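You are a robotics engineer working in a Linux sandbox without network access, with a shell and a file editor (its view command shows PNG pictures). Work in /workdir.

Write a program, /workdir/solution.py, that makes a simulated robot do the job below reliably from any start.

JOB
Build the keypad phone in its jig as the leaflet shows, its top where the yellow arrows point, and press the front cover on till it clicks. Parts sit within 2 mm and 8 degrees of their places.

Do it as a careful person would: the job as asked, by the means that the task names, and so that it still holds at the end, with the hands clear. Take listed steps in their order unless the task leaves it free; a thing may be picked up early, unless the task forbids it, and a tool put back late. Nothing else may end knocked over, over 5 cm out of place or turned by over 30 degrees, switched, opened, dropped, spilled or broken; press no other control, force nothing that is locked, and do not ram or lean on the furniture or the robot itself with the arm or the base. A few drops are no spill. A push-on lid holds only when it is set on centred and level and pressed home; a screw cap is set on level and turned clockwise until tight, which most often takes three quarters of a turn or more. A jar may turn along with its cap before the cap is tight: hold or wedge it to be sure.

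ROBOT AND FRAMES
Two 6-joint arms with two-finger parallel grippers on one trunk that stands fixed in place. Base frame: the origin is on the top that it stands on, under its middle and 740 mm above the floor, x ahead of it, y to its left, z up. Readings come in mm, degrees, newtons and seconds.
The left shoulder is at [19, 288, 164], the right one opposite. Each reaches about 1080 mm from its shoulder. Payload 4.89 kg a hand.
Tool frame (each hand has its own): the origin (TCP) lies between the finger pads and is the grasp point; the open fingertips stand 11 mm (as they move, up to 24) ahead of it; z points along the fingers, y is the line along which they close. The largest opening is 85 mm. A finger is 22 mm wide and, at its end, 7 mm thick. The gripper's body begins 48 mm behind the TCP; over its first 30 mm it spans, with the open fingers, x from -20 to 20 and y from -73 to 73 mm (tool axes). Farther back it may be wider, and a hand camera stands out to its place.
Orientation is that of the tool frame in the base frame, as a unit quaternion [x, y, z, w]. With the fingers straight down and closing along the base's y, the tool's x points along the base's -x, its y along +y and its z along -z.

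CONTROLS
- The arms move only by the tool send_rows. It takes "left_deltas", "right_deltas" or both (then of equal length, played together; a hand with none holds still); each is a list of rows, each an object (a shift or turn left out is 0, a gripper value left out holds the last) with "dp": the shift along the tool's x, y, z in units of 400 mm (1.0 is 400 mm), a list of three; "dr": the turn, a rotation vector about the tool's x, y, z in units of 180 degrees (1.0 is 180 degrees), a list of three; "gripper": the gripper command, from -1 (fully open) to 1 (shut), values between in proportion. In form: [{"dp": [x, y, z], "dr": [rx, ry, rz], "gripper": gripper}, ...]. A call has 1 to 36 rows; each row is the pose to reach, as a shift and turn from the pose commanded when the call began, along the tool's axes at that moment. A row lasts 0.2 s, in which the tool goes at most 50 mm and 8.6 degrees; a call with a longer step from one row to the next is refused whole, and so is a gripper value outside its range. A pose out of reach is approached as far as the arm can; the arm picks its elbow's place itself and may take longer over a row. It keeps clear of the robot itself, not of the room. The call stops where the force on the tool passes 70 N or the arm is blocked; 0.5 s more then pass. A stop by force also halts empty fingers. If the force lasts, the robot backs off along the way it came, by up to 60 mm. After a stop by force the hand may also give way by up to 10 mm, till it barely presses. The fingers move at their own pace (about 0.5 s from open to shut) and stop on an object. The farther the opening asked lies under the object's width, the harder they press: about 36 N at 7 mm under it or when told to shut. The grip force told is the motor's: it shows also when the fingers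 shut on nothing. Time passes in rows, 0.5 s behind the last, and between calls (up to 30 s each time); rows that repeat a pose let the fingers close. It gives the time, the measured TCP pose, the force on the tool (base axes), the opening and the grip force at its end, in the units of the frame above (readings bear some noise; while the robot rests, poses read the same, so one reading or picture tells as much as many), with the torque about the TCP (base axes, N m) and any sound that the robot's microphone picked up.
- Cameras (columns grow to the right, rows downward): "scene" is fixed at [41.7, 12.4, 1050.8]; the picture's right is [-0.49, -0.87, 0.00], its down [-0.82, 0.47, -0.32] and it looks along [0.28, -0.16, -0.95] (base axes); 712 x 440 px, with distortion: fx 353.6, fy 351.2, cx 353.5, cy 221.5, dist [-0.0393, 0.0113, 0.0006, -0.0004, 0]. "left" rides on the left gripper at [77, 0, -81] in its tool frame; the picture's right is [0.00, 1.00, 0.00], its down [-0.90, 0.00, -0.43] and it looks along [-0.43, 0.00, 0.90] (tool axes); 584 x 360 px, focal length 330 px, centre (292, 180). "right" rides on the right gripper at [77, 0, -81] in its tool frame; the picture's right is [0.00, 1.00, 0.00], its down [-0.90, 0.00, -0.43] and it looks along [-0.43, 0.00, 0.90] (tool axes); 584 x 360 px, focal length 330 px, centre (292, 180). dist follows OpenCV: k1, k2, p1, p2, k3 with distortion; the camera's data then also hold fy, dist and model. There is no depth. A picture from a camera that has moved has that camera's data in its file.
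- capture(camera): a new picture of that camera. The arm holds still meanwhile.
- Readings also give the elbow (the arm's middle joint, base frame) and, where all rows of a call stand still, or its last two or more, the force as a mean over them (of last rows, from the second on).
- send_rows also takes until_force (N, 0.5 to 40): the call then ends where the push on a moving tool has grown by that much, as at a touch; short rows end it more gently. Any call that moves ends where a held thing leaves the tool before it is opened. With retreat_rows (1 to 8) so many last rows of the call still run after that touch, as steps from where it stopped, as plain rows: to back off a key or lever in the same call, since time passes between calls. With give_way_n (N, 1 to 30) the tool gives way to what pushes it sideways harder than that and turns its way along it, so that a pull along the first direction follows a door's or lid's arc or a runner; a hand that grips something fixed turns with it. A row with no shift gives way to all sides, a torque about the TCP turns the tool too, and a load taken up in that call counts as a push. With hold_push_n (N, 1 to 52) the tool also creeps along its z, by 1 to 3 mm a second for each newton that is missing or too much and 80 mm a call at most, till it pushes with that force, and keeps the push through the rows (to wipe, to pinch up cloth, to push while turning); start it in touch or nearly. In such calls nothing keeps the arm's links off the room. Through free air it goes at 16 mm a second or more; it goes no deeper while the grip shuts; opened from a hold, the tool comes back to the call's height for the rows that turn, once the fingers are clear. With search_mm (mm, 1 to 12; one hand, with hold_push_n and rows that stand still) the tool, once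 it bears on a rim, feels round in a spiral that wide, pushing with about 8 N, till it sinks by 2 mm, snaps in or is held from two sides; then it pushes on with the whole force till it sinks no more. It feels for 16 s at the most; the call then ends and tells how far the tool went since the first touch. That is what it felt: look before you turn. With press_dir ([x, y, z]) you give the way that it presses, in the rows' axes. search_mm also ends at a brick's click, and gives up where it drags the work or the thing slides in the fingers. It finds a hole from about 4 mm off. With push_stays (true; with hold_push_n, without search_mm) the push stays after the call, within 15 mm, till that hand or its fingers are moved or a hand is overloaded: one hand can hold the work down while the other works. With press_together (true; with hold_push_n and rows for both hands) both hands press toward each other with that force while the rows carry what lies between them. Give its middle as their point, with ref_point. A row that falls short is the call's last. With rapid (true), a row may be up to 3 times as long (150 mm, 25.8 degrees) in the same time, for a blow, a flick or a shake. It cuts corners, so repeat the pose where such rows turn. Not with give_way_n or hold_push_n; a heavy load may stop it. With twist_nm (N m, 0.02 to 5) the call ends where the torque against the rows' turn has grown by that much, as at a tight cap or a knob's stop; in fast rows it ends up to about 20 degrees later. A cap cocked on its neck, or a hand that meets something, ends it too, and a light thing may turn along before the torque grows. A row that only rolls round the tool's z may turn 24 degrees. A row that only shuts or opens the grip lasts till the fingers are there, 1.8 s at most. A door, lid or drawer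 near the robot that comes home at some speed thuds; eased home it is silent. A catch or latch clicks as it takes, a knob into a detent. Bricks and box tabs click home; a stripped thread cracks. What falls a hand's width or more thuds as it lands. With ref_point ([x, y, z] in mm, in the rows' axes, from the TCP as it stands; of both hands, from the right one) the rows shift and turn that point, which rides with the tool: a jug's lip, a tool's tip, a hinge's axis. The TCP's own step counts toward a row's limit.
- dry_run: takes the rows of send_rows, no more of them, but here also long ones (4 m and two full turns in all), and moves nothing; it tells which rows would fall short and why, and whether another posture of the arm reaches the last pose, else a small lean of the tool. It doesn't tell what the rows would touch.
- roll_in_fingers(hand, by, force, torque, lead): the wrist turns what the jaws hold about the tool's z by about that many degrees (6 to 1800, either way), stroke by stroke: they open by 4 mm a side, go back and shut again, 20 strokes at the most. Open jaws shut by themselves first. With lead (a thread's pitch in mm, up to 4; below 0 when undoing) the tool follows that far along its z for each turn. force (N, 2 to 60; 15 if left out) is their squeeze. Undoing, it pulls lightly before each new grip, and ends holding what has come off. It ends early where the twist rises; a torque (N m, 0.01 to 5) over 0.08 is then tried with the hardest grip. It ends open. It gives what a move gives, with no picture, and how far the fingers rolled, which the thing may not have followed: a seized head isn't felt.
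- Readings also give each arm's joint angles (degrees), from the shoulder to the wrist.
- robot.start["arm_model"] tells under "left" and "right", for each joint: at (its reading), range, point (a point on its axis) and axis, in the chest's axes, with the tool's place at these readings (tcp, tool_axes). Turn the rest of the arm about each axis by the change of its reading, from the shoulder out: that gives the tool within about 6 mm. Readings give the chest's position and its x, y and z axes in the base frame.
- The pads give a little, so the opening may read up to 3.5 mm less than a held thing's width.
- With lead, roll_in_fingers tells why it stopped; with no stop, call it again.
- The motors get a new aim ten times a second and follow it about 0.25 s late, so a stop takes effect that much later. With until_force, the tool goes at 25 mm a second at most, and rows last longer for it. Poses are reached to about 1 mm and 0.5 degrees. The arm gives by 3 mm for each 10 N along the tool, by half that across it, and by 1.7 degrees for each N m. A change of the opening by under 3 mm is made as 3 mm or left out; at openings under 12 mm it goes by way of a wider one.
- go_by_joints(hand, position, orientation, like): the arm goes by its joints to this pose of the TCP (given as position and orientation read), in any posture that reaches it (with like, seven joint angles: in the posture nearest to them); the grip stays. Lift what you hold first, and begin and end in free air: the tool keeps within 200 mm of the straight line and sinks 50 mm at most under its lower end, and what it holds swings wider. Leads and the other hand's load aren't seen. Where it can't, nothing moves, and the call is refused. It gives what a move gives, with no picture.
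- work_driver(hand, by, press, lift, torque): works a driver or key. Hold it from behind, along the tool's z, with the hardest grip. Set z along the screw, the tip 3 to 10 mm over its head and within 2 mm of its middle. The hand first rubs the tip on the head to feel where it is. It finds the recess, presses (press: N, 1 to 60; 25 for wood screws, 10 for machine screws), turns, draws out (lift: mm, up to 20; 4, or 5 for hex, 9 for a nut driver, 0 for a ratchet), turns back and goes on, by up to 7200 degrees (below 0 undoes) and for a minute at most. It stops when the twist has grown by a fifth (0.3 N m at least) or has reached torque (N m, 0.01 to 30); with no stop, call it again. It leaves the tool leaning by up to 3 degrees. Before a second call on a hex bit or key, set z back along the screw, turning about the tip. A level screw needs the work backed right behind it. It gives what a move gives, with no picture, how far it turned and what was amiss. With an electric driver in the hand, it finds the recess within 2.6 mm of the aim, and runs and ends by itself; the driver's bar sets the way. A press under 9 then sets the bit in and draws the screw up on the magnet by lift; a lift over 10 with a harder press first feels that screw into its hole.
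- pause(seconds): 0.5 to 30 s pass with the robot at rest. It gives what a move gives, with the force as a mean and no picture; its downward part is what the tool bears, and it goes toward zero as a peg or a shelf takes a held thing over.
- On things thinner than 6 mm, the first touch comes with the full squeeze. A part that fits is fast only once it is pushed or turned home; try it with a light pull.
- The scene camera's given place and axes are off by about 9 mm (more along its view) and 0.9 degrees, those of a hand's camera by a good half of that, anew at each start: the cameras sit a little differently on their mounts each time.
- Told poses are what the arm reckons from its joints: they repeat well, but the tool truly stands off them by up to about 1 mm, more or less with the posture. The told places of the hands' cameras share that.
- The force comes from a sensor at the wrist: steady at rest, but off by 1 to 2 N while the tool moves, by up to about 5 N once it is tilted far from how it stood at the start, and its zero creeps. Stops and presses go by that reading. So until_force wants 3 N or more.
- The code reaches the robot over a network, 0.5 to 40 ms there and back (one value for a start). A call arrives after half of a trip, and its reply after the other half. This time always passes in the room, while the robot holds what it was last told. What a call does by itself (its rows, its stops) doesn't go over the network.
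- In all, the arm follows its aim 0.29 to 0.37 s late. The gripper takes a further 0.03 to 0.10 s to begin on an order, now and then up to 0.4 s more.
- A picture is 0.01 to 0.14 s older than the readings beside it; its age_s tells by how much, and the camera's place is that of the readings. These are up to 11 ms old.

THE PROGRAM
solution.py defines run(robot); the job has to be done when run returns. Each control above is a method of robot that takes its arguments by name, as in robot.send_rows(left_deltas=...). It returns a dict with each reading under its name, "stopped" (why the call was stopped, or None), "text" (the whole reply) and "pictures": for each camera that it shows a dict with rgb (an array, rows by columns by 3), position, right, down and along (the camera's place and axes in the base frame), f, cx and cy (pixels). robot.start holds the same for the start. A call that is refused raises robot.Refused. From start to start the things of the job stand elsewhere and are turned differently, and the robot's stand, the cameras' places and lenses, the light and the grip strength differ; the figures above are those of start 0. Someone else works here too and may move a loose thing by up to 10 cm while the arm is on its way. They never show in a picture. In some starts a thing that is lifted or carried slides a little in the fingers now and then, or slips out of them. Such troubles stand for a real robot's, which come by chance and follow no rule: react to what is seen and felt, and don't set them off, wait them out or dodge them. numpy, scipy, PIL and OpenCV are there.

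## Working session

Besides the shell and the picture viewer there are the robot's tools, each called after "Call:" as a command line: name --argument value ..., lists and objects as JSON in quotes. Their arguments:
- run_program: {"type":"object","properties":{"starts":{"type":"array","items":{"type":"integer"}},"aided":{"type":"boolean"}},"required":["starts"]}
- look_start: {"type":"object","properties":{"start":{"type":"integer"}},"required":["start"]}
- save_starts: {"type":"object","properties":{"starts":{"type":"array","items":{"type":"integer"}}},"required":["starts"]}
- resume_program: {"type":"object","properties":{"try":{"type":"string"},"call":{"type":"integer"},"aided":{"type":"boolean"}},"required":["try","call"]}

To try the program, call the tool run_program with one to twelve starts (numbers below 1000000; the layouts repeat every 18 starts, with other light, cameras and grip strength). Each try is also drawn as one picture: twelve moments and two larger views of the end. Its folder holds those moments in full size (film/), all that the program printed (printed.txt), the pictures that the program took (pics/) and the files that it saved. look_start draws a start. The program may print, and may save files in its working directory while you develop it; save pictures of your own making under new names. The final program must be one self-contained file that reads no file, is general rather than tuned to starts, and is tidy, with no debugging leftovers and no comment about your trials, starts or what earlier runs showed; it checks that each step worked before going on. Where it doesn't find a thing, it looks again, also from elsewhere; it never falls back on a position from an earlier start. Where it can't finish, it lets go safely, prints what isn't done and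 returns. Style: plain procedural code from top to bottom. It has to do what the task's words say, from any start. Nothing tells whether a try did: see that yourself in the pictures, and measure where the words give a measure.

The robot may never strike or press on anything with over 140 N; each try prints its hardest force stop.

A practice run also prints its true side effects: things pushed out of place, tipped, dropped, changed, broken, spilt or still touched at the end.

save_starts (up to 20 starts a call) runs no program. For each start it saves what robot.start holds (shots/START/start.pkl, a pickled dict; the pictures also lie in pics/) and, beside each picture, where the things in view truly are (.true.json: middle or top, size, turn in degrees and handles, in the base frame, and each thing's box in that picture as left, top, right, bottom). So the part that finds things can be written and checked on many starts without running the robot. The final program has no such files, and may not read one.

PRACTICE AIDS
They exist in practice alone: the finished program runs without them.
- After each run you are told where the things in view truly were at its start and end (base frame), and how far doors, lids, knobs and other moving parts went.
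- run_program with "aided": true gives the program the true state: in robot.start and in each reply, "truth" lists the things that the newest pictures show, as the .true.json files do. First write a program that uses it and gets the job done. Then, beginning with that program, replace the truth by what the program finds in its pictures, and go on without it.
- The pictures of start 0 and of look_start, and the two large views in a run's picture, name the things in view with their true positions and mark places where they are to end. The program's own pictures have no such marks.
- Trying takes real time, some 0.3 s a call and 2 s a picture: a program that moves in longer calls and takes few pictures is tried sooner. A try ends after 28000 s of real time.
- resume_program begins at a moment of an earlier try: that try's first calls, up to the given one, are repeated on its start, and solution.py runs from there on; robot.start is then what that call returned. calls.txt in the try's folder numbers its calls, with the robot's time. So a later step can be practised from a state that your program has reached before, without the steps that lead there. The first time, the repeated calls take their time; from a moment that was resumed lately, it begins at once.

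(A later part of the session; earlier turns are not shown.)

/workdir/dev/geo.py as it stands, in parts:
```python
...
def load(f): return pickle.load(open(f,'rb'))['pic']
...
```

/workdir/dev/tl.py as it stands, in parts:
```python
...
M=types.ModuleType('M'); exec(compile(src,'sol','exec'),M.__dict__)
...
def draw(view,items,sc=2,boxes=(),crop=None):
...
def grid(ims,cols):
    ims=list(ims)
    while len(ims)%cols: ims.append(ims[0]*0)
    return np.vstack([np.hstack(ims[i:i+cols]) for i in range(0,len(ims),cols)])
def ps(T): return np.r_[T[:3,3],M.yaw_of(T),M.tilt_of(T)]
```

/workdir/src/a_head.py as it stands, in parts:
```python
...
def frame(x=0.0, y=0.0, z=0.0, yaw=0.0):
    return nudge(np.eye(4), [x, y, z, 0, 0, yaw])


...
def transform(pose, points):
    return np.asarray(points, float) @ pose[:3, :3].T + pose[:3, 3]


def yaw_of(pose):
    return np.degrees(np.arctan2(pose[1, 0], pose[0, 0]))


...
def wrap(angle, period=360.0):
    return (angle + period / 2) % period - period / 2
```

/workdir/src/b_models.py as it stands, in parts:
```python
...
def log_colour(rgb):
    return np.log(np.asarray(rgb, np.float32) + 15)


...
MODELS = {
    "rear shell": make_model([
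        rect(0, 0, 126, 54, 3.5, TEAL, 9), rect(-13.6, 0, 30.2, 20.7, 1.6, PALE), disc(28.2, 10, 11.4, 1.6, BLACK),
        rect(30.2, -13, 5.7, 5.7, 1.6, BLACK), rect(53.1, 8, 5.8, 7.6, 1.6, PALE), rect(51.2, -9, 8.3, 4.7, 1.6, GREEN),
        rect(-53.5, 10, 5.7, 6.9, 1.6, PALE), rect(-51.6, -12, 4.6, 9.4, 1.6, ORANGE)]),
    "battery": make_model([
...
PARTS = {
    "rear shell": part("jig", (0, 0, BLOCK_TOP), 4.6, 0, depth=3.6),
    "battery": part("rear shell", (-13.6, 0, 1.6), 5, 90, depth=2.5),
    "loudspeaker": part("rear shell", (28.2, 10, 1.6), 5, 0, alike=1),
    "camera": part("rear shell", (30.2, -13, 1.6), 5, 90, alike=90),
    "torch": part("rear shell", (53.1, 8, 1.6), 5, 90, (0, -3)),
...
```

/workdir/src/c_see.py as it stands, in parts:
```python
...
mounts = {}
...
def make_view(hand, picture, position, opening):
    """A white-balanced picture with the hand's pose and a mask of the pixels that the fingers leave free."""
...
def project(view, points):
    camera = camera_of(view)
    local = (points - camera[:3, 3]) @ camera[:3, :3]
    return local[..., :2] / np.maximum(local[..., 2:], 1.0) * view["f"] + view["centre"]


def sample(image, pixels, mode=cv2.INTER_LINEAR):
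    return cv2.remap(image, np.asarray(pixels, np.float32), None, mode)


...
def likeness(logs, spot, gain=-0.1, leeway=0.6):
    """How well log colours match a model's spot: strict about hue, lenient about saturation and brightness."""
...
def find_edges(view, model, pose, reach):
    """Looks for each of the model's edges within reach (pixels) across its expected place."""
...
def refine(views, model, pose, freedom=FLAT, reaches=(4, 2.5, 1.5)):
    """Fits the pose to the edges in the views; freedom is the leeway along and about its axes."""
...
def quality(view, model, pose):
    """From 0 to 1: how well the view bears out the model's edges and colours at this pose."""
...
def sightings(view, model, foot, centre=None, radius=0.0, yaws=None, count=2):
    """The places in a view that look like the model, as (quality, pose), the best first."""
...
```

Call:
run_program --starts '[0,3,6,9,11,17]' --aided true

```text
start 0: the program ran to its end; ended at 119 s after 109 calls; force stops 0; side effects: none; picture: runs/010_start0/film.png
truly, at the start (base frame, mm): rear shell middle [263.0, 45.0, 19.0], turned -83.0 degrees; flat battery middle [213.0, 211.0, 16.0], turned -83.0 degrees; round loudspeaker middle [275.0, 243.0, 16.0], turned -83.0 degrees; main board middle [254.0, 125.0, 14.0], turned -83.0 degrees; display middle [245.0, -350.0, 15.0], turned -94.0 degrees; call key strip middle [241.0, -411.0, 16.0], turned -94.0 degrees; number keypad middle [320.0, -355.0, 16.0], turned -94.0 degrees; front cover middle [285.0, -272.0, 10.0], turned -94.0 degrees; leaflet middle [590.0, -148.0, 133.0], turned -89.0 degrees; parts board middle [277.0, 138.0, 7.0], turned -83.0 degrees
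truly, at the end (base frame, mm): rear shell middle [263.0, 45.0, 19.0], turned -83.0 degrees; flat battery middle [213.0, 211.0, 16.0], turned -83.0 degrees; round loudspeaker middle [275.0, 243.0, 16.0], turned -83.0 degrees; square camera middle [280.0, 199.0, 16.0], turned -83.0 degrees; headphone socket middle [346.0, 151.0, 16.0], turned -83.0 degrees; charging socket middle [340.0, 201.0, 16.0], turned -83.0 degrees; vibration motor middle [334.0, 250.0, 16.0], turned -83.0 degrees; main board middle [254.0, 125.0, 14.0], turned -83.0 degrees; display middle [245.0, -350.0, 15.0], turned -94.0 degrees; earpiece middle [316.0, -416.0, 15.0], turned -94.0 degrees; call key strip middle [241.0, -411.0, 16.0], turned -94.0 degrees; number keypad middle [320.0, -355.0, 16.0], turned -94.0 degrees; front cover middle [285.0, -272.0, 10.0], turned -94.0 degrees; parts board middle [277.0, 138.0, 7.0], turned -83.0 degrees
left jig [ 321.17 -100.51   -0.1    -0.05    0.17   -0.01] mount [-8.99 -1.13 -2.67] [ 0.44  0.36 -0.18] 10
6
right jig [ 321.56 -100.06    0.3    -0.03    0.15    0.09] mount [-0.78 -1.66 -3.72] [ 0.2  -0.47  0.23] 25
6

start 3: the program ran to its end; ended at 121 s after 109 calls; force stops 0; side effects: none; picture: runs/010_start3/film.png
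truly, at the start (base frame, mm): rear shell middle [210.0, 144.0, 19.0], turned -98.0 degrees; flat battery middle [203.0, 317.0, 16.0], turned -98.0 degrees; round loudspeaker middle [270.0, 333.0, 16.0], turned -98.0 degrees; main board middle [221.0, 224.0, 14.0], turned -98.0 degrees; display middle [185.0, -203.0, 15.0], turned -97.0 degrees; call key strip middle [177.0, -265.0, 16.0], turned -97.0 degrees; number keypad middle [259.0, -212.0, 16.0], turned -97.0 degrees; front cover middle [295.0, -112.0, 10.0], turned 79.0 degrees; leaflet middle [585.0, -29.0, 133.0], turned -99.0 degrees; parts board middle [241.0, -192.0, 7.0], turned -97.0 degrees
truly, at the end (base frame, mm): rear shell middle [210.0, 144.0, 19.0], turned -98.0 degrees; flat battery middle [203.0, 317.0, 16.0], turned -98.0 degrees; round loudspeaker middle [270.0, 333.0, 16.0], turned -98.0 degrees; square camera middle [264.0, 288.0, 16.0], turned -98.0 degrees; charging socket middle [323.0, 275.0, 16.0], turned -98.0 degrees; vibration motor middle [330.0, 325.0, 16.0], turned -98.0 degrees; main board middle [221.0, 224.0, 14.0], turned -98.0 degrees; earpiece middle [252.0, -273.0, 15.0], turned -97.0 degrees; call key strip middle [177.0, -265.0, 16.0], turned -97.0 degrees; parts board middle [247.0, 230.0, 7.0], turned -98.0 degrees
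left jig [321.71   0.1    0.3    0.04   0.1   -0.02] mount [-0.92  0.07 -3.61] [-0.5  -0.19  0.39] 10
6
right jig [321.54   0.47   0.6    0.03   0.07  -0.01] mount [-2.88 -0.75  2.49] [ 0.05 -0.04 -0.35] 25
6

start 6: the program ran to its end; ended at 126 s after 109 calls; force stops 0; side effects: none; picture: runs/010_start6/film.png
truly, at the start (base frame, mm): rear shell middle [195.0, 9.0, 19.0], turned -87.0 degrees; flat battery middle [155.0, 177.0, 16.0], turned -87.0 degrees; round loudspeaker middle [219.0, 205.0, 16.0], turned -87.0 degrees; main board middle [190.0, 88.0, 14.0], turned -87.0 degrees; display middle [262.0, -353.0, 15.0], turned -72.0 degrees; call key strip middle [281.0, -412.0, 16.0], turned -72.0 degrees; number keypad middle [334.0, -330.0, 16.0], turned -72.0 degrees; front cover middle [253.0, -253.0, 10.0], turned -107.0 degrees; leaflet middle [583.0, -147.0, 133.0], turned -95.0 degrees; parts board middle [309.0, -319.0, 7.0], turned -72.0 degrees
truly, at the end (base frame, mm): rear shell middle [195.0, 9.0, 19.0], turned -87.0 degrees; flat battery middle [155.0, 177.0, 16.0], turned -87.0 degrees; round loudspeaker middle [219.0, 205.0, 16.0], turned -87.0 degrees; square camera middle [221.0, 160.0, 16.0], turned -87.0 degrees; charging socket middle [282.0, 159.0, 16.0], turned -87.0 degrees; vibration motor middle [279.0, 209.0, 16.0], turned -87.0 degrees; main board middle [190.0, 88.0, 14.0], turned -87.0 degrees; display middle [262.0, -353.0, 15.0], turned -72.0 degrees; earpiece middle [352.0, -389.0, 15.0], turned -72.0 degrees; call key strip middle [281.0, -412.0, 16.0], turned -72.0 degrees; number keypad middle [334.0, -330.0, 16.0], turned -72.0 degrees; front cover middle [253.0, -253.0, 10.0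], turned -107.0 degrees; parts board middle [215.0, 100.0, 7.0], turned -87.0 degrees
left jig [322.   -99.87   0.3    0.07   0.04   0.01] mount [-3.5  -2.17 -3.51] [0.08 0.98 0.31] 10
6
right jig [322.06 -99.92   0.6    0.1    0.02   0.07] mount [0.1  1.55 3.11] [-0.12  0.49 -0.08] 25
6

start 9: the program ran to its end; ended at 122 s after 109 calls; force stops 0; side effects: none; picture: runs/010_start9/film.png
truly, at the start (base frame, mm): rear shell middle [95.0, 121.0, 19.0], turned -87.0 degrees; flat battery middle [56.0, 290.0, 16.0], turned -87.0 degrees; main board middle [91.0, 201.0, 14.0], turned -87.0 degrees; display middle [141.0, -218.0, 15.0], turned -87.0 degrees; call key strip middle [145.0, -279.0, 16.0], turned -87.0 degrees; number keypad middle [216.0, -213.0, 16.0], turned -87.0 degrees; front cover middle [171.0, -136.0, 10.0], turned -87.0 degrees; leaflet middle [479.0, 104.0, 133.0], turned -84.0 degrees
truly, at the end (base frame, mm): rear shell middle [95.0, 121.0, 19.0], turned -87.0 degrees; flat battery middle [56.0, 290.0, 16.0], turned -87.0 degrees; round loudspeaker middle [120.0, 318.0, 16.0], turned -87.0 degrees; square camera middle [122.0, 273.0, 16.0], turned -87.0 degrees; charging socket middle [182.0, 271.0, 16.0], turned -87.0 degrees; vibration motor middle [180.0, 321.0, 16.0], turned -87.0 degrees; main board middle [91.0, 201.0, 14.0], turned -87.0 degrees; earpiece middle [220.0, -275.0, 15.0], turned -87.0 degrees; call key strip middle [145.0, -279.0, 16.0], turned -87.0 degrees; front cover middle [171.0, -136.0, 10.0], turned -87.0 degrees; parts board middle [115.0, 213.0, 7.0], turned -87.0 degrees; leaflet middle [479.0, 104.0, 133.0], turned -84.0 degrees
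left jig [221.49  -0.11   0.4    0.03  -0.01  -0.1 ] mount [ 9.46 -2.52 -4.72] [-0.03 -0.53 -0.01] 10
6
right jig [221.86  -0.06   0.5    0.02   0.01   0.06] mount [-10.86  -0.32   8.54] [-0.53  0.47 -0.17] 25
6

start 11: the program ran to its end; ended at 123 s after 109 calls; force stops 0; side effects: none; picture: runs/010_start11/film.png
truly, at the start (base frame, mm): rear shell middle [262.0, 169.0, 19.0], turned -87.0 degrees; flat battery middle [222.0, 337.0, 16.0], turned -87.0 degrees; round loudspeaker middle [286.0, 366.0, 16.0], turned -87.0 degrees; main board middle [257.0, 249.0, 14.0], turned -87.0 degrees; display middle [275.0, -267.0, 15.0], turned -88.0 degrees; earpiece middle [352.0, -327.0, 15.0], turned -88.0 degrees; call key strip middle [277.0, -329.0, 16.0], turned -88.0 degrees; number keypad middle [350.0, -265.0, 16.0], turned -88.0 degrees; front cover middle [377.0, -167.0, 10.0], turned 118.0 degrees; leaflet middle [592.0, -65.0, 133.0], turned -80.0 degrees; parts board middle [329.0, -247.0, 7.0], turned -88.0 degrees
truly, at the end (base frame, mm): rear shell middle [262.0, 169.0, 19.0], turned -87.0 degrees; flat battery middle [222.0, 337.0, 16.0], turned -87.0 degrees; round loudspeaker middle [286.0, 366.0, 16.0], turned -87.0 degrees; square camera middle [288.0, 321.0, 16.0], turned -87.0 degrees; headphone socket middle [351.0, 269.0, 16.0], turned -87.0 degrees; charging socket middle [349.0, 319.0, 16.0], turned -87.0 degrees; vibration motor middle [346.0, 369.0, 16.0], turned -87.0 degrees; main board middle [257.0, 249.0, 14.0], turned -87.0 degrees; display middle [275.0, -267.0, 15.0], turned -88.0 degrees; earpiece middle [352.0, -327.0, 15.0], turned -88.0 degrees; call key strip middle [277.0, -329.0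, 16.0], turned -88.0 degrees; number keypad middle [350.0, -265.0, 16.0], turned -88.0 degrees; front cover middle [377.0, -167.0, 10.0], turned 118.0 degrees; parts board middle [282.0, 260.0, 7.0], turned -87.0 degrees
left jig [322.01   0.36  -0.1   -0.02   0.06   0.07] mount [ 9.17 -4.62 -7.09] [-0.    0.47  0.16] 10
6
right jig [321.99  -0.62   0.3   -0.11   0.01  -0.01] mount [-1.46 -1.54 -3.53] [ 0.15 -0.34  0.33] 25
6

start 17: the program ran to its end; ended at 122 s after 109 calls; force stops 0; side effects: none; picture: runs/010_start17/film.png
truly, at the start (base frame, mm): rear shell middle [238.0, 150.0, 19.0], turned -115.0 degrees; flat battery middle [282.0, 317.0, 16.0], turned -115.0 degrees; round loudspeaker middle [352.0, 312.0, 16.0], turned -115.0 degrees; square camera middle [333.0, 271.0, 16.0], turned -115.0 degrees; torch lamp middle [343.0, 151.0, 16.0], turned -115.0 degrees; headphone socket middle [364.0, 196.0, 16.0], turned -115.0 degrees; charging socket middle [385.0, 242.0, 16.0], turned -115.0 degrees; vibration motor middle [406.0, 287.0, 16.0], turned -115.0 degrees; main board middle [272.0, 223.0, 14.0], turned -115.0 degrees; display middle [156.0, -216.0, 15.0], turned -103.0 degrees; call key strip middle [142.0, -277.0, 16.0], turned -103.0 degrees; number keypad middle [229.0, -233.0, 16.0], turned -103.0 degrees; front cover middle [293.0, -117.0, 10.0], turned 91.0 degrees; leaflet middle [579.0, 28.0, 133.0], turned -90.0 degrees; parts board middle [299.0, 221.0, 7.0], turned -115.0 degrees
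truly, at the end (base frame, mm): flat battery middle [282.0, 317.0, 16.0], turned -115.0 degrees; round loudspeaker middle [352.0, 312.0, 16.0], turned -115.0 degrees; square camera middle [333.0, 271.0, 16.0], turned -115.0 degrees; charging socket middle [385.0, 242.0, 16.0], turned -115.0 degrees; vibration motor middle [406.0, 287.0, 16.0], turned -115.0 degrees; main board middle [272.0, 223.0, 14.0], turned -115.0 degrees; display middle [156.0, -216.0, 15.0], turned -103.0 degrees; earpiece middle [215.0, -293.0, 15.0], turned -103.0 degrees; call key strip middle [142.0, -277.0, 16.0], turned -103.0 degrees; number keypad middle [229.0, -233.0, 16.0], turned -103.0 degrees; parts board middle [299.0, 221.0, 7.0], turned -115.0 degrees; leaflet middle [579.0, 28.0, 133.0], turned -90.0 degrees
left jig [322.45  -0.28   0.6   -0.15   0.05   0.13] mount [ 2.23 -6.58 -3.85] [-0.12  0.07 -0.19] 10
6
right jig [321.95  -0.3    0.7   -0.01   0.07  -0.1 ] mount [ 0.32  1.04 -2.79] [-0.15  0.36  0.35] 25
6
```

```bash
cd /workdir/dev; cat >> tl.py <<'E'
TN={'rear shell':'rear shell','battery':'flat battery','loudspeaker':'round loudspeaker','camera':'square camera','torch':'torch lamp','headphone socket':'headphone socket','charging socket':'charging socket','motor':'vibration motor','main board':'main board','display':'display','earpiece':'earpiece','call key strip':'call key strip','keypad':'number keypad','front cover':'front cover'}
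def loadview(f,mount=None):
    d=pickle.load(open(f,'rb')); h=d['hand']; r=d['r']
    if mount is not None: M.mounts[h]=mount
    elif d['mount'] is not None: M.mounts[h]=d['mount']
    else: M.mounts.pop(h,None)
    v=M.make_view(h,d['pic'],r[h+'_position'],r[h+'_opening']); v['truth']=d['truth']; v['r']=r
    return v
def truths(run):
    T={}
    for f in sorted(glob.glob(run+'/v*.pkl')):
        for t in pickle.load(open(f,'rb'))['truth'] or []: T.setdefault(t['name'],t)
    return T
E
cat > t5.py <<'E'
from tl import *
res={}
for run in sorted(glob.glob('/workdir/runs/010_*')):
    T=truths(run); line=[]
    for n,m in M.MODELS.items():
        if len(sys.argv)>1 and n not in sys.argv[1:]: continue
        hand='right' if list(M.MODELS).index(n)<9 else 'left'
        tq=[];fq=[]
        t=T.get(TN[n])
        for f in sorted(glob.glob(run+'/v*_sur.pkl')):
            if pickle.load(open(f,'rb'))['hand']!=hand: continue
            v=loadview(f)
            for q,p in M.sightings(v,m,5 if n=='front cover' else 13):
                ok=t and np.linalg.norm(p[:2,3]-t['centre'][:2])<5 and abs(M.wrap(M.yaw_of(p)-t['yaw']-90,M.PARTS[n]['alike']))<10
                (tq if ok else fq).append((round(q,2),f[-12:-8],tuple(ps(p)[[0,1,3]].round().astype(int).tolist())))
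        tq.sort(reverse=True); fq.sort(reverse=True)
        res.setdefault(n,[]).append((run[-7:],[q[0] for q in tq],fq[:2]))
for n in res:
    print(n)
    for r in res[n]: print('   ',*r)
E
time python3 t5.py; python3 - <<'E'
import sys; sys.path.insert(0,'/workdir/dev')
from tl import *
ims=[]
for run in ['010_start6','010_start9']:
    for f in sorted(glob.glob(f'/workdir/runs/{run}/v*_sur.pkl'))[::2]: ims.append(draw(loadview(f),[],1))
cv2.imwrite('/workdir/pics/a.png',grid(ims,3))
E
```

```text
rear shell
    _start0 [0.92, 0.81, 0.74, 0.67] [(0.16, 'v028', (281, 257, 156))]
    start11 [0.88, 0.87, 0.83, 0.81] [(0.44, 'v025', (160, 137, -174)), (0.14, 'v028', (294, 352, -179))]
    start17 [0.87, 0.83, 0.82] [(0.16, 'v029', (371, 242, -142)), (0.09, 'v027', (356, 293, 156))]
    _start3 [0.84, 0.79, 0.68] [(0.25, 'v028', (221, 176, -76)), (0.13, 'v028', (277, 313, 177))]
    _start6 [0.82, 0.79] [(0.29, 'v025', (240, 44, -146)), (0.16, 'v026', (94, -26, -171))]
    _start9 [0.79, 0.73] [(0.1, 'v028', (429, 234, 95)), (0.08, 'v026', (19, 58, -129))]
battery
    _start0 [0.89, 0.81, 0.75, 0.66] [(0.25, 'v027', (260, 201, -169)), (0.24, 'v030', (260, 198, -176))]
    start11 [0.9, 0.87, 0.78] [(0.4, 'v027', (269, 322, -177)), (0.3, 'v028', (315, 374, -164))]
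    start17 [0.89, 0.88, 0.85, 0.81] [(0.39, 'v027', (317, 282, 154)), (0.27, 'v025', (546, 197, 167))]
    _start3 [0.9, 0.9, 0.82, 0.8] [(0.35, 'v027', (244, 294, 169)), (0.27, 'v030', (244, 294, 171))]
    _start6 [0.9, 0.78, 0.62] [(0.57, 'v029', (165, 361, 72)), (0.31, 'v026', (201, 164, -175))]
    _start9 [0.8, 0.74, 0.7] [(0.43, 'v026', (-16, 56, -90)), (0.26, 'v027', (102, 275, -178))]
loudspeaker
    _start0 [0.94, 0.94, 0.86] [(0.26, 'v025', (526, 15, 86)), (0.25, 'v028', (234, 189, 67))]
    start11 [0.97, 0.96, 0.94, 0.93] [(0.3, 'v030', (96, 383, 121)), (0.28, 'v025', (509, 68, -118))]
    start17 [0.97, 0.97, 0.96] [(0.41, 'v025', (537, 210, 124)), (0.33, 'v030', (94, 384, 115))]
    _start3 [0.97, 0.96, 0.94] [(0.27, 'v030', (94, 384, 87)), (0.25, 'v028', (219, 300, -135))]
    _start6 [0.97, 0.96, 0.92, 0.92] [(0.23, 'v026', (237, -50, -39)), (0.23, 'v026', (174, 154, 79))]
    _start9 [0.95, 0.92, 0.89, 0.86] [(0.36, 'v028', (413, 276, -78)), (0.3, 'v029', (400, 252, 20))]
camera
    _start0 [0.62, 0.56, 0.31] [(0.27, 'v025', (527, 16, 143)), (0.22, 'v027', (273, 244, -1))]
    start11 [0.89, 0.85, 0.55] [(0.33, 'v025', (505, 80, 158)), (0.28, 'v028', (286, 366, -179))]
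    start17 [0.89, 0.84, 0.63, 0.61] [(0.3, 'v025', (528, 197, 6)), (0.23, 'v030', (352, 312, 1))]
    _start3 [0.8, 0.72, 0.48] [(0.38, 'v028', (263, 290, 92)), (0.22, 'v027', (270, 335, 0))]
    _start6 [0.75, 0.48, 0.4, 0.2] [(0.21, 'v029', (218, 206, 166)), (0.21, 'v028', (218, 207, -81))]
    _start9 [0.65, 0.58, 0.36, 0.29, 0.17] [(0.24, 'v027', (120, 319, -180)), (0.23, 'v028', (119, 319, 178))]
torch
    _start0 [0.75, 0.7, 0.55] [(0.27, 'v030', (281, 199, 98)), (0.27, 'v029', (340, 201, -163))]
    start11 [0.93, 0.9, 0.8] [(0.43, 'v029', (348, 319, -174)), (0.35, 'v027', (207, 347, 4))]
    start17 [0.96, 0.88, 0.86, 0.85] [(0.35, 'v029', (284, 328, 156)), (0.34, 'v025', (506, 72, -87))]
    _start3 [0.92, 0.92, 0.76] [(0.44, 'v029', (322, 276, 175)), (0.38, 'v027', (188, 331, -2))]
    _start6 [0.87, 0.86, 0.7] [(0.42, 'v029', (281, 159, -175)), (0.33, 'v028', (296, 59, -178))]
    _start9 [0.8, 0.79, 0.6] [(0.28, 'v029', (181, 271, -174)), (0.24, 'v025', (417, 147, 102))]
headphone socket
    _start0 [0.88, 0.85, 0.72, 0.7, 0.46] [(0.4, 'v030', (338, 150, -173)), (0.39, 'v026', (239, 106, -151))]
    start11 [0.95, 0.93, 0.83, 0.82] [(0.52, 'v030', (344, 268, -171)), (0.37, 'v026', (235, 226, -86))]
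    start17 [0.92, 0.91, 0.73, 0.55] [(0.45, 'v027', (358, 200, 156)), (0.41, 'v029', (302, 297, -29))]
    _start3 [0.87, 0.87, 0.65] [(0.41, 'v026', (196, 210, -28)), (0.39, 'v029', (226, 305, -6))]
    _start6 [0.89, 0.82, 0.64] [(0.38, 'v030', (182, 169, -2)), (0.36, 'v025', (186, 99, 35))]
    _start9 [0.85, 0.68, 0.59] [(0.4, 'v030', (83, 283, 4)), (0.38, 'v025', (85, 213, 52))]
charging socket
    _start0 [0.81, 0.79, 0.28] [(0.69, 'v030', (239, 205, -172)), (0.53, 'v029', (238, 205, -175))]
    start11 [0.88, 0.84, 0.74] [(0.62, 'v027', (243, 330, -1)), (0.57, 'v029', (344, 268, 3))]
    start17 [0.9, 0.87, 0.74, 0.74] [(0.74, 'v030', (301, 298, 151)), (0.62, 'v029', (301, 298, 153))]
    _start3 [0.89, 0.75, 0.49] [(0.64, 'v030', (220, 306, -7)), (0.61, 'v029', (219, 306, -7))]
    _start6 [0.69, 0.65, 0.54, 0.51] [(0.58, 'v027', (277, 109, 6)), (0.52, 'v030', (175, 169, 2))]
    _start9 [0.77, 0.72, 0.69] [(0.59, 'v027', (178, 221, 3)), (0.48, 'v028', (378, 217, 92))]
motor
    _start0 [0.72, 0.7, 0.38] [(0.24, 'v029', (341, 247, -171)), (0.18, 'v025', (340, -61, -90))]
    start11 [0.9, 0.72] [(0.25, 'v026', (332, 38, -99)), (0.21, 'v027', (349, 218, -25))]
    start17 [0.98, 0.84, 0.71, 0.67] [(0.29, 'v029', (400, 287, -35)), (0.27, 'v025', (525, 165, -76))]
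    _start3 [0.93, 0.88, 0.7] [(0.29, 'v029', (335, 322, 171)), (0.25, 'v025', (527, 112, -90))]
    _start6 [0.84, 0.83, 0.64] [(0.24, 'v027', (288, 61, 6)), (0.2, 'v030', (272, 208, 14))]
    _start9 [0.78, 0.61, 0.46] [(0.23, 'v028', (421, 260, -31)), (0.23, 'v025', (240, 38, -101))]
main board
    _start0 [0.81, 0.81, 0.8, 0.57] [(0.65, 'v028', (192, 117, -173)), (0.38, 'v026', (192, 117, -173))]
    start11 [0.85, 0.84, 0.81, 0.78, 0.38] [(0.63, 'v028', (196, 245, -177)), (0.34, 'v026', (197, 245, -177))]
    start17 [0.85, 0.81, 0.76] [(0.47, 'v028', (216, 249, 155)), (0.41, 'v026', (217, 249, 155))]
    _start3 [0.83, 0.8, 0.8, 0.36] [(0.67, 'v025', (143, 235, 172)), (0.48, 'v026', (159, 233, 172))]
    _start6 [0.83, 0.8, 0.37] [(0.41, 'v026', (129, 86, -177)), (0.36, 'v027', (129, 85, -177))]
    _start9 [0.81, 0.79] [(0.46, 'v025', (28, 199, -177)), (0.43, 'v025', (105, 203, 3))]
display
    _start0 [0.84, 0.82, 0.73, 0.5] [(0.24, 'v014', (250, -351, 176)), (0.18, 'v012', (318, -352, -98))]
    start11 [0.88, 0.87, 0.82, 0.81, 0.78] [(0.27, 'v011', (236, -267, -179)), (0.23, 'v012', (236, -268, -178))]
    start17 [0.79] [(0.27, 'v011', (162, -219, 167)), (0.18, 'v013', (229, -231, -105))]
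    _start3 [0.87, 0.76] [(0.27, 'v010', (190, -203, 173)), (0.15, 'v011', (145, -198, 173))]
    _start6 [0.86, 0.81, 0.75, 0.74, 0.72] [(0.64, 'v014', (225, -365, -163)), (0.22, 'v010', (513, -178, -115))]
    _start9 [0.84, 0.76, 0.61] [(0.7, 'v013', (101, -220, -177)), (0.12, 'v011', (101, -220, -177))]
earpiece
    _start0 [0.92, 0.86, 0.74] [(0.5, 'v010', (515, -204, -16)), (0.47, 'v015', (100, -478, 128))]
    start11 [0.9, 0.87, 0.8] [(0.5, 'v010', (351, -246, 91)), (0.49, 'v012', (365, -272, 6))]
    start17 [0.91, 0.82, 0.82] [(0.77, 'v014', (241, -249, -12)), (0.66, 'v013', (213, -247, -100))]
    _start3 [0.9, 0.87, 0.79, 0.66] [(0.41, 'v013', (246, -227, -92)), (0.41, 'v010', (502, -69, 155))]
    _start6 [0.92, 0.89, 0.87, 0.86] [(0.5, 'v015', (327, -348, 111)), (0.49, 'v010', (503, -193, -21))]
    _start9 [0.91, 0.87, 0.85] [(0.5, 'v010', (203, -197, -91)), (0.44, 'v011', (141, -255, -92))]
call key strip
    _start0 [0.82, 0.8, 0.79, 0.69] [(0.22, 'v015', (242, -388, 176)), (0.21, 'v012', (241, -387, 179))]
    start11 [0.83, 0.69, 0.69] [(0.2, 'v015', (276, -305, -177)), (0.14, 'v013', (400, -161, -61))]
    start17 [0.79, 0.51] [(0.23, 'v012', (154, -270, 71)), (0.21, 'v011', (153, -271, 64))]
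    _start3 [0.85, 0.82, 0.75, 0.71] [(0.41, 'v010', (191, -256, 80)), (0.2, 'v015', (180, -242, 173))]
    _start6 [0.85, 0.83, 0.74] [(0.21, 'v015', (274, -389, -166)), (0.21, 'v012', (274, -389, -163))]
    _start9 [0.85, 0.83, 0.81, 0.79] [(0.54, 'v014', (142, -257, -172)), (0.51, 'v011', (146, -280, 18))]
keypad
    _start0 [0.8, 0.78, 0.76, 0.71] [(0.31, 'v010', (320, -344, -4)), (0.22, 'v013', (311, -275, 86))]
    start11 [0.84, 0.81, 0.76, 0.72] [(0.39, 'v010', (349, -253, 3)), (0.37, 'v011', (340, -253, 152))]
    start17 [0.79, 0.75, 0.68] [(0.26, 'v010', (498, -124, -179)), (0.22, 'v015', (231, -238, 66))]
    _start3 [0.77, 0.77, 0.75] [(0.18, 'v011', (268, -107, 79)), (0.16, 'v013', (482, -171, -21))]
    _start6 [0.79, 0.77, 0.75] [(0.53, 'v015', (326, -332, 18)), (0.28, 'v010', (520, -188, 72))]
    _start9 [0.82, 0.78, 0.74, 0.39] [(0.18, 'v011', (195, -134, 93)), (0.17, 'v010', (136, -137, -177))]
front cover
    _start0 [0.58, 0.27, 0.27] [(0.26, 'v012', (259, -348, 2)), (0.25, 'v014', (273, -346, 1))]
    start11 [0.22] [(0.44, 'v012', (349, -207, -83)), (0.41, 'v013', (350, -206, -90))]
    start17 [0.3, 0.11] [(0.28, 'v012', (231, -271, 89)), (0.26, 'v013', (247, -191, -103))]
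    _start3 [0.41, 0.23] [(0.29, 'v013', (211, -200, -4)), (0.25, 'v013', (240, -260, 79))]
    _start6 [0.5, 0.44] [(0.35, 'v010', (296, -286, -55)), (0.29, 'v014', (233, -431, 17))]
    _start9 [0.39] [(0.27, 'v012', (163, -217, 4)), (0.23, 'v013', (213, -263, 89))]
real	2m36.855s
user	2m30.281s
sys	0m7.335s
```

View /workdir/pics/a.png

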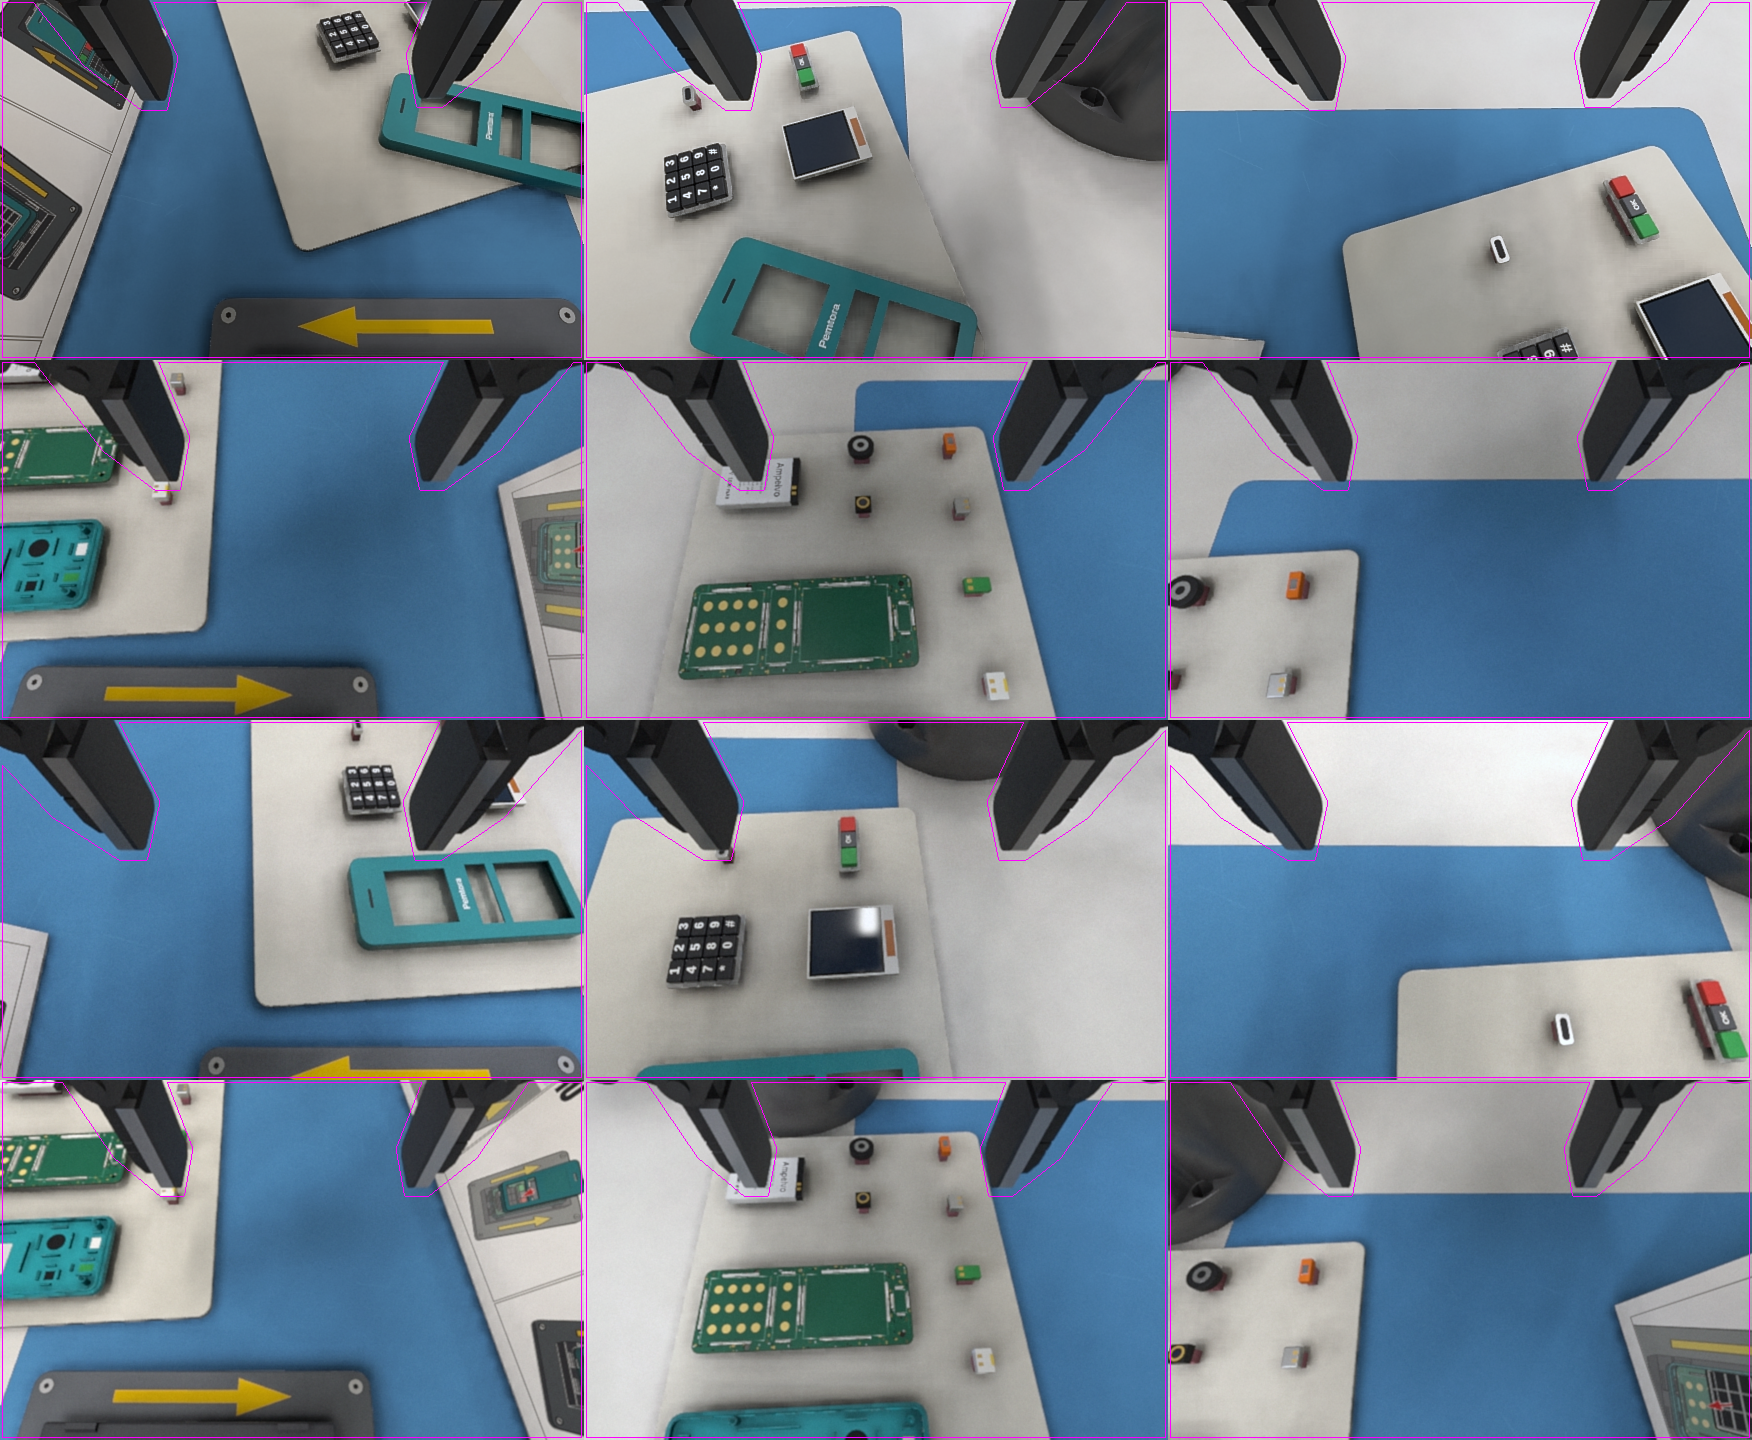

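```bash
cd /workdir/dev; cat > t6.py <<'E'
from tl import *
m=M.MODELS['front cover']; ims=[]
for run in sorted(glob.glob('/workdir/runs/010_*')):
    T=truths(run); t=T['front cover']; print(run,t)
    vs=[loadview(f) for f in sorted(glob.glob(run+'/v*_sur.pkl'))[:4]]
    p=M.frame(*t['centre'][:2],t['centre'][2]-5.15,t['yaw']+90)
    p=M.refine(vs,m,p,M.FREE,(8,6,4,2.5,1.5)); print(ps(p),[round(M.quality(v,m,p),2) for v in vs])
    v=max(vs,key=lambda v:M.find_edges(v,m,p,1.5)['seen'].sum())
    print([ (s['window'],M.sample(v['rgb'],M.project(v,M.transform(p,s['places']))[None])[0].mean(0).round(), M.likeness(M.log_colour(M.sample(v['rgb'],M.project(v,M.transform(p,s['places']))[None])),s).mean().round(2)) for s in m['spots']])
    ims.append(draw(v,[(m,p)],2,crop=(p[:3,3]+[0,0,10],600)))
cv2.imwrite('../pics/a.png',grid(ims,3))
E
python3 t6.py
```

```text
/workdir/runs/010_start0 {'name': 'front cover', 'centre': [285.0, -272.0, 10.0], 'size': [54.0, 126.0, 10.0], 'yaw': -94.0, 'tilt': 0, 'foot_top_z': [5.0, 16.0]}
[ 284.46 -272.32    4.65   -3.81    0.03] [0.27, 0.03, 0.24, 0.58]
[(True, array([120., 122., 118.], dtype=float32), np.float32(0.86)), (False, array([ 56., 116., 123.], dtype=float32), np.float32(0.8)), (False, array([30., 55., 59.], dtype=float32), np.float32(0.01))]
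/workdir/runs/010_start11 {'name': 'front cover', 'centre': [377.0, -167.0, 10.0], 'size': [54.0, 126.0, 10.0], 'yaw': 118.0, 'tilt': 0, 'foot_top_z': [5.0, 16.0]}
[ 377.22 -166.03    4.51 -152.18    0.13] [0.21, 0.0, 0.56, 0.55]
[(True, array([130., 132., 128.], dtype=float32), np.float32(0.87)), (False, array([ 72., 139., 148.], dtype=float32), np.float32(0.75)), (False, array([45., 79., 85.], dtype=float32), np.float32(0.01))]
/workdir/runs/010_start17 {'name': 'front cover', 'centre': [293.0, -117.0, 10.0], 'size': [54.0, 126.0, 10.0], 'yaw': 91.0, 'tilt': 5, 'foot_top_z': [0.0, 19.0]}
[ 292.93 -118.15    4.86 -178.68    4.95] [0.23, 0.38, 0.0, 0.0]
[(True, array([67., 77., 83.], dtype=float32), np.float32(0.83)), (False, array([ 49.,  98., 106.], dtype=float32), np.float32(0.7)), (False, array([25., 47., 53.], dtype=float32), np.float32(0.01))]
/workdir/runs/010_start3 {'name': 'front cover', 'centre': [295.0, -112.0, 10.0], 'size': [54.0, 126.0, 10.0], 'yaw': 79.0, 'tilt': 0, 'foot_top_z': [5.0, 16.0]}
[ 294.69 -112.03    5.02  169.37    0.16] [0.23, 0.41, 0.0, 0.0]
[(True, array([113., 111., 103.], dtype=float32), np.float32(0.88)), (False, array([ 56., 111., 116.], dtype=float32), np.float32(0.74)), (False, array([39., 67., 70.], dtype=float32), np.float32(0.01))]
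/workdir/runs/010_start6 {'name': 'front cover', 'centre': [253.0, -253.0, 10.0], 'size': [54.0, 126.0, 10.0], 'yaw': -107.0, 'tilt': 0, 'foot_top_z': [5.0, 16.0]}
[ 252.64 -253.05    5.07  -17.35    0.15] [0.5, 0.1, 0.54, 0.72]
[(True, array([101., 102.,  98.], dtype=float32), np.float32(0.87)), (False, array([ 54., 104., 110.], dtype=float32), np.float32(0.73)), (False, array([27., 60., 64.], dtype=float32), np.float32(0.0))]
/workdir/runs/010_start9 {'name': 'front cover', 'centre': [171.0, -136.0, 10.0], 'size': [54.0, 126.0, 10.0], 'yaw': -87.0, 'tilt': 0, 'foot_top_z': [5.0, 16.0]}
[ 170.13 -135.79    5.05    3.49    0.23] [0.39, 0.12, 0.0, 0.0]
[(True, array([137., 139., 134.], dtype=float32), np.float32(0.87)), (False, array([ 70., 139., 147.], dtype=float32), np.float32(0.8)), (False, array([39., 79., 84.], dtype=float32), np.float32(0.0))]
```

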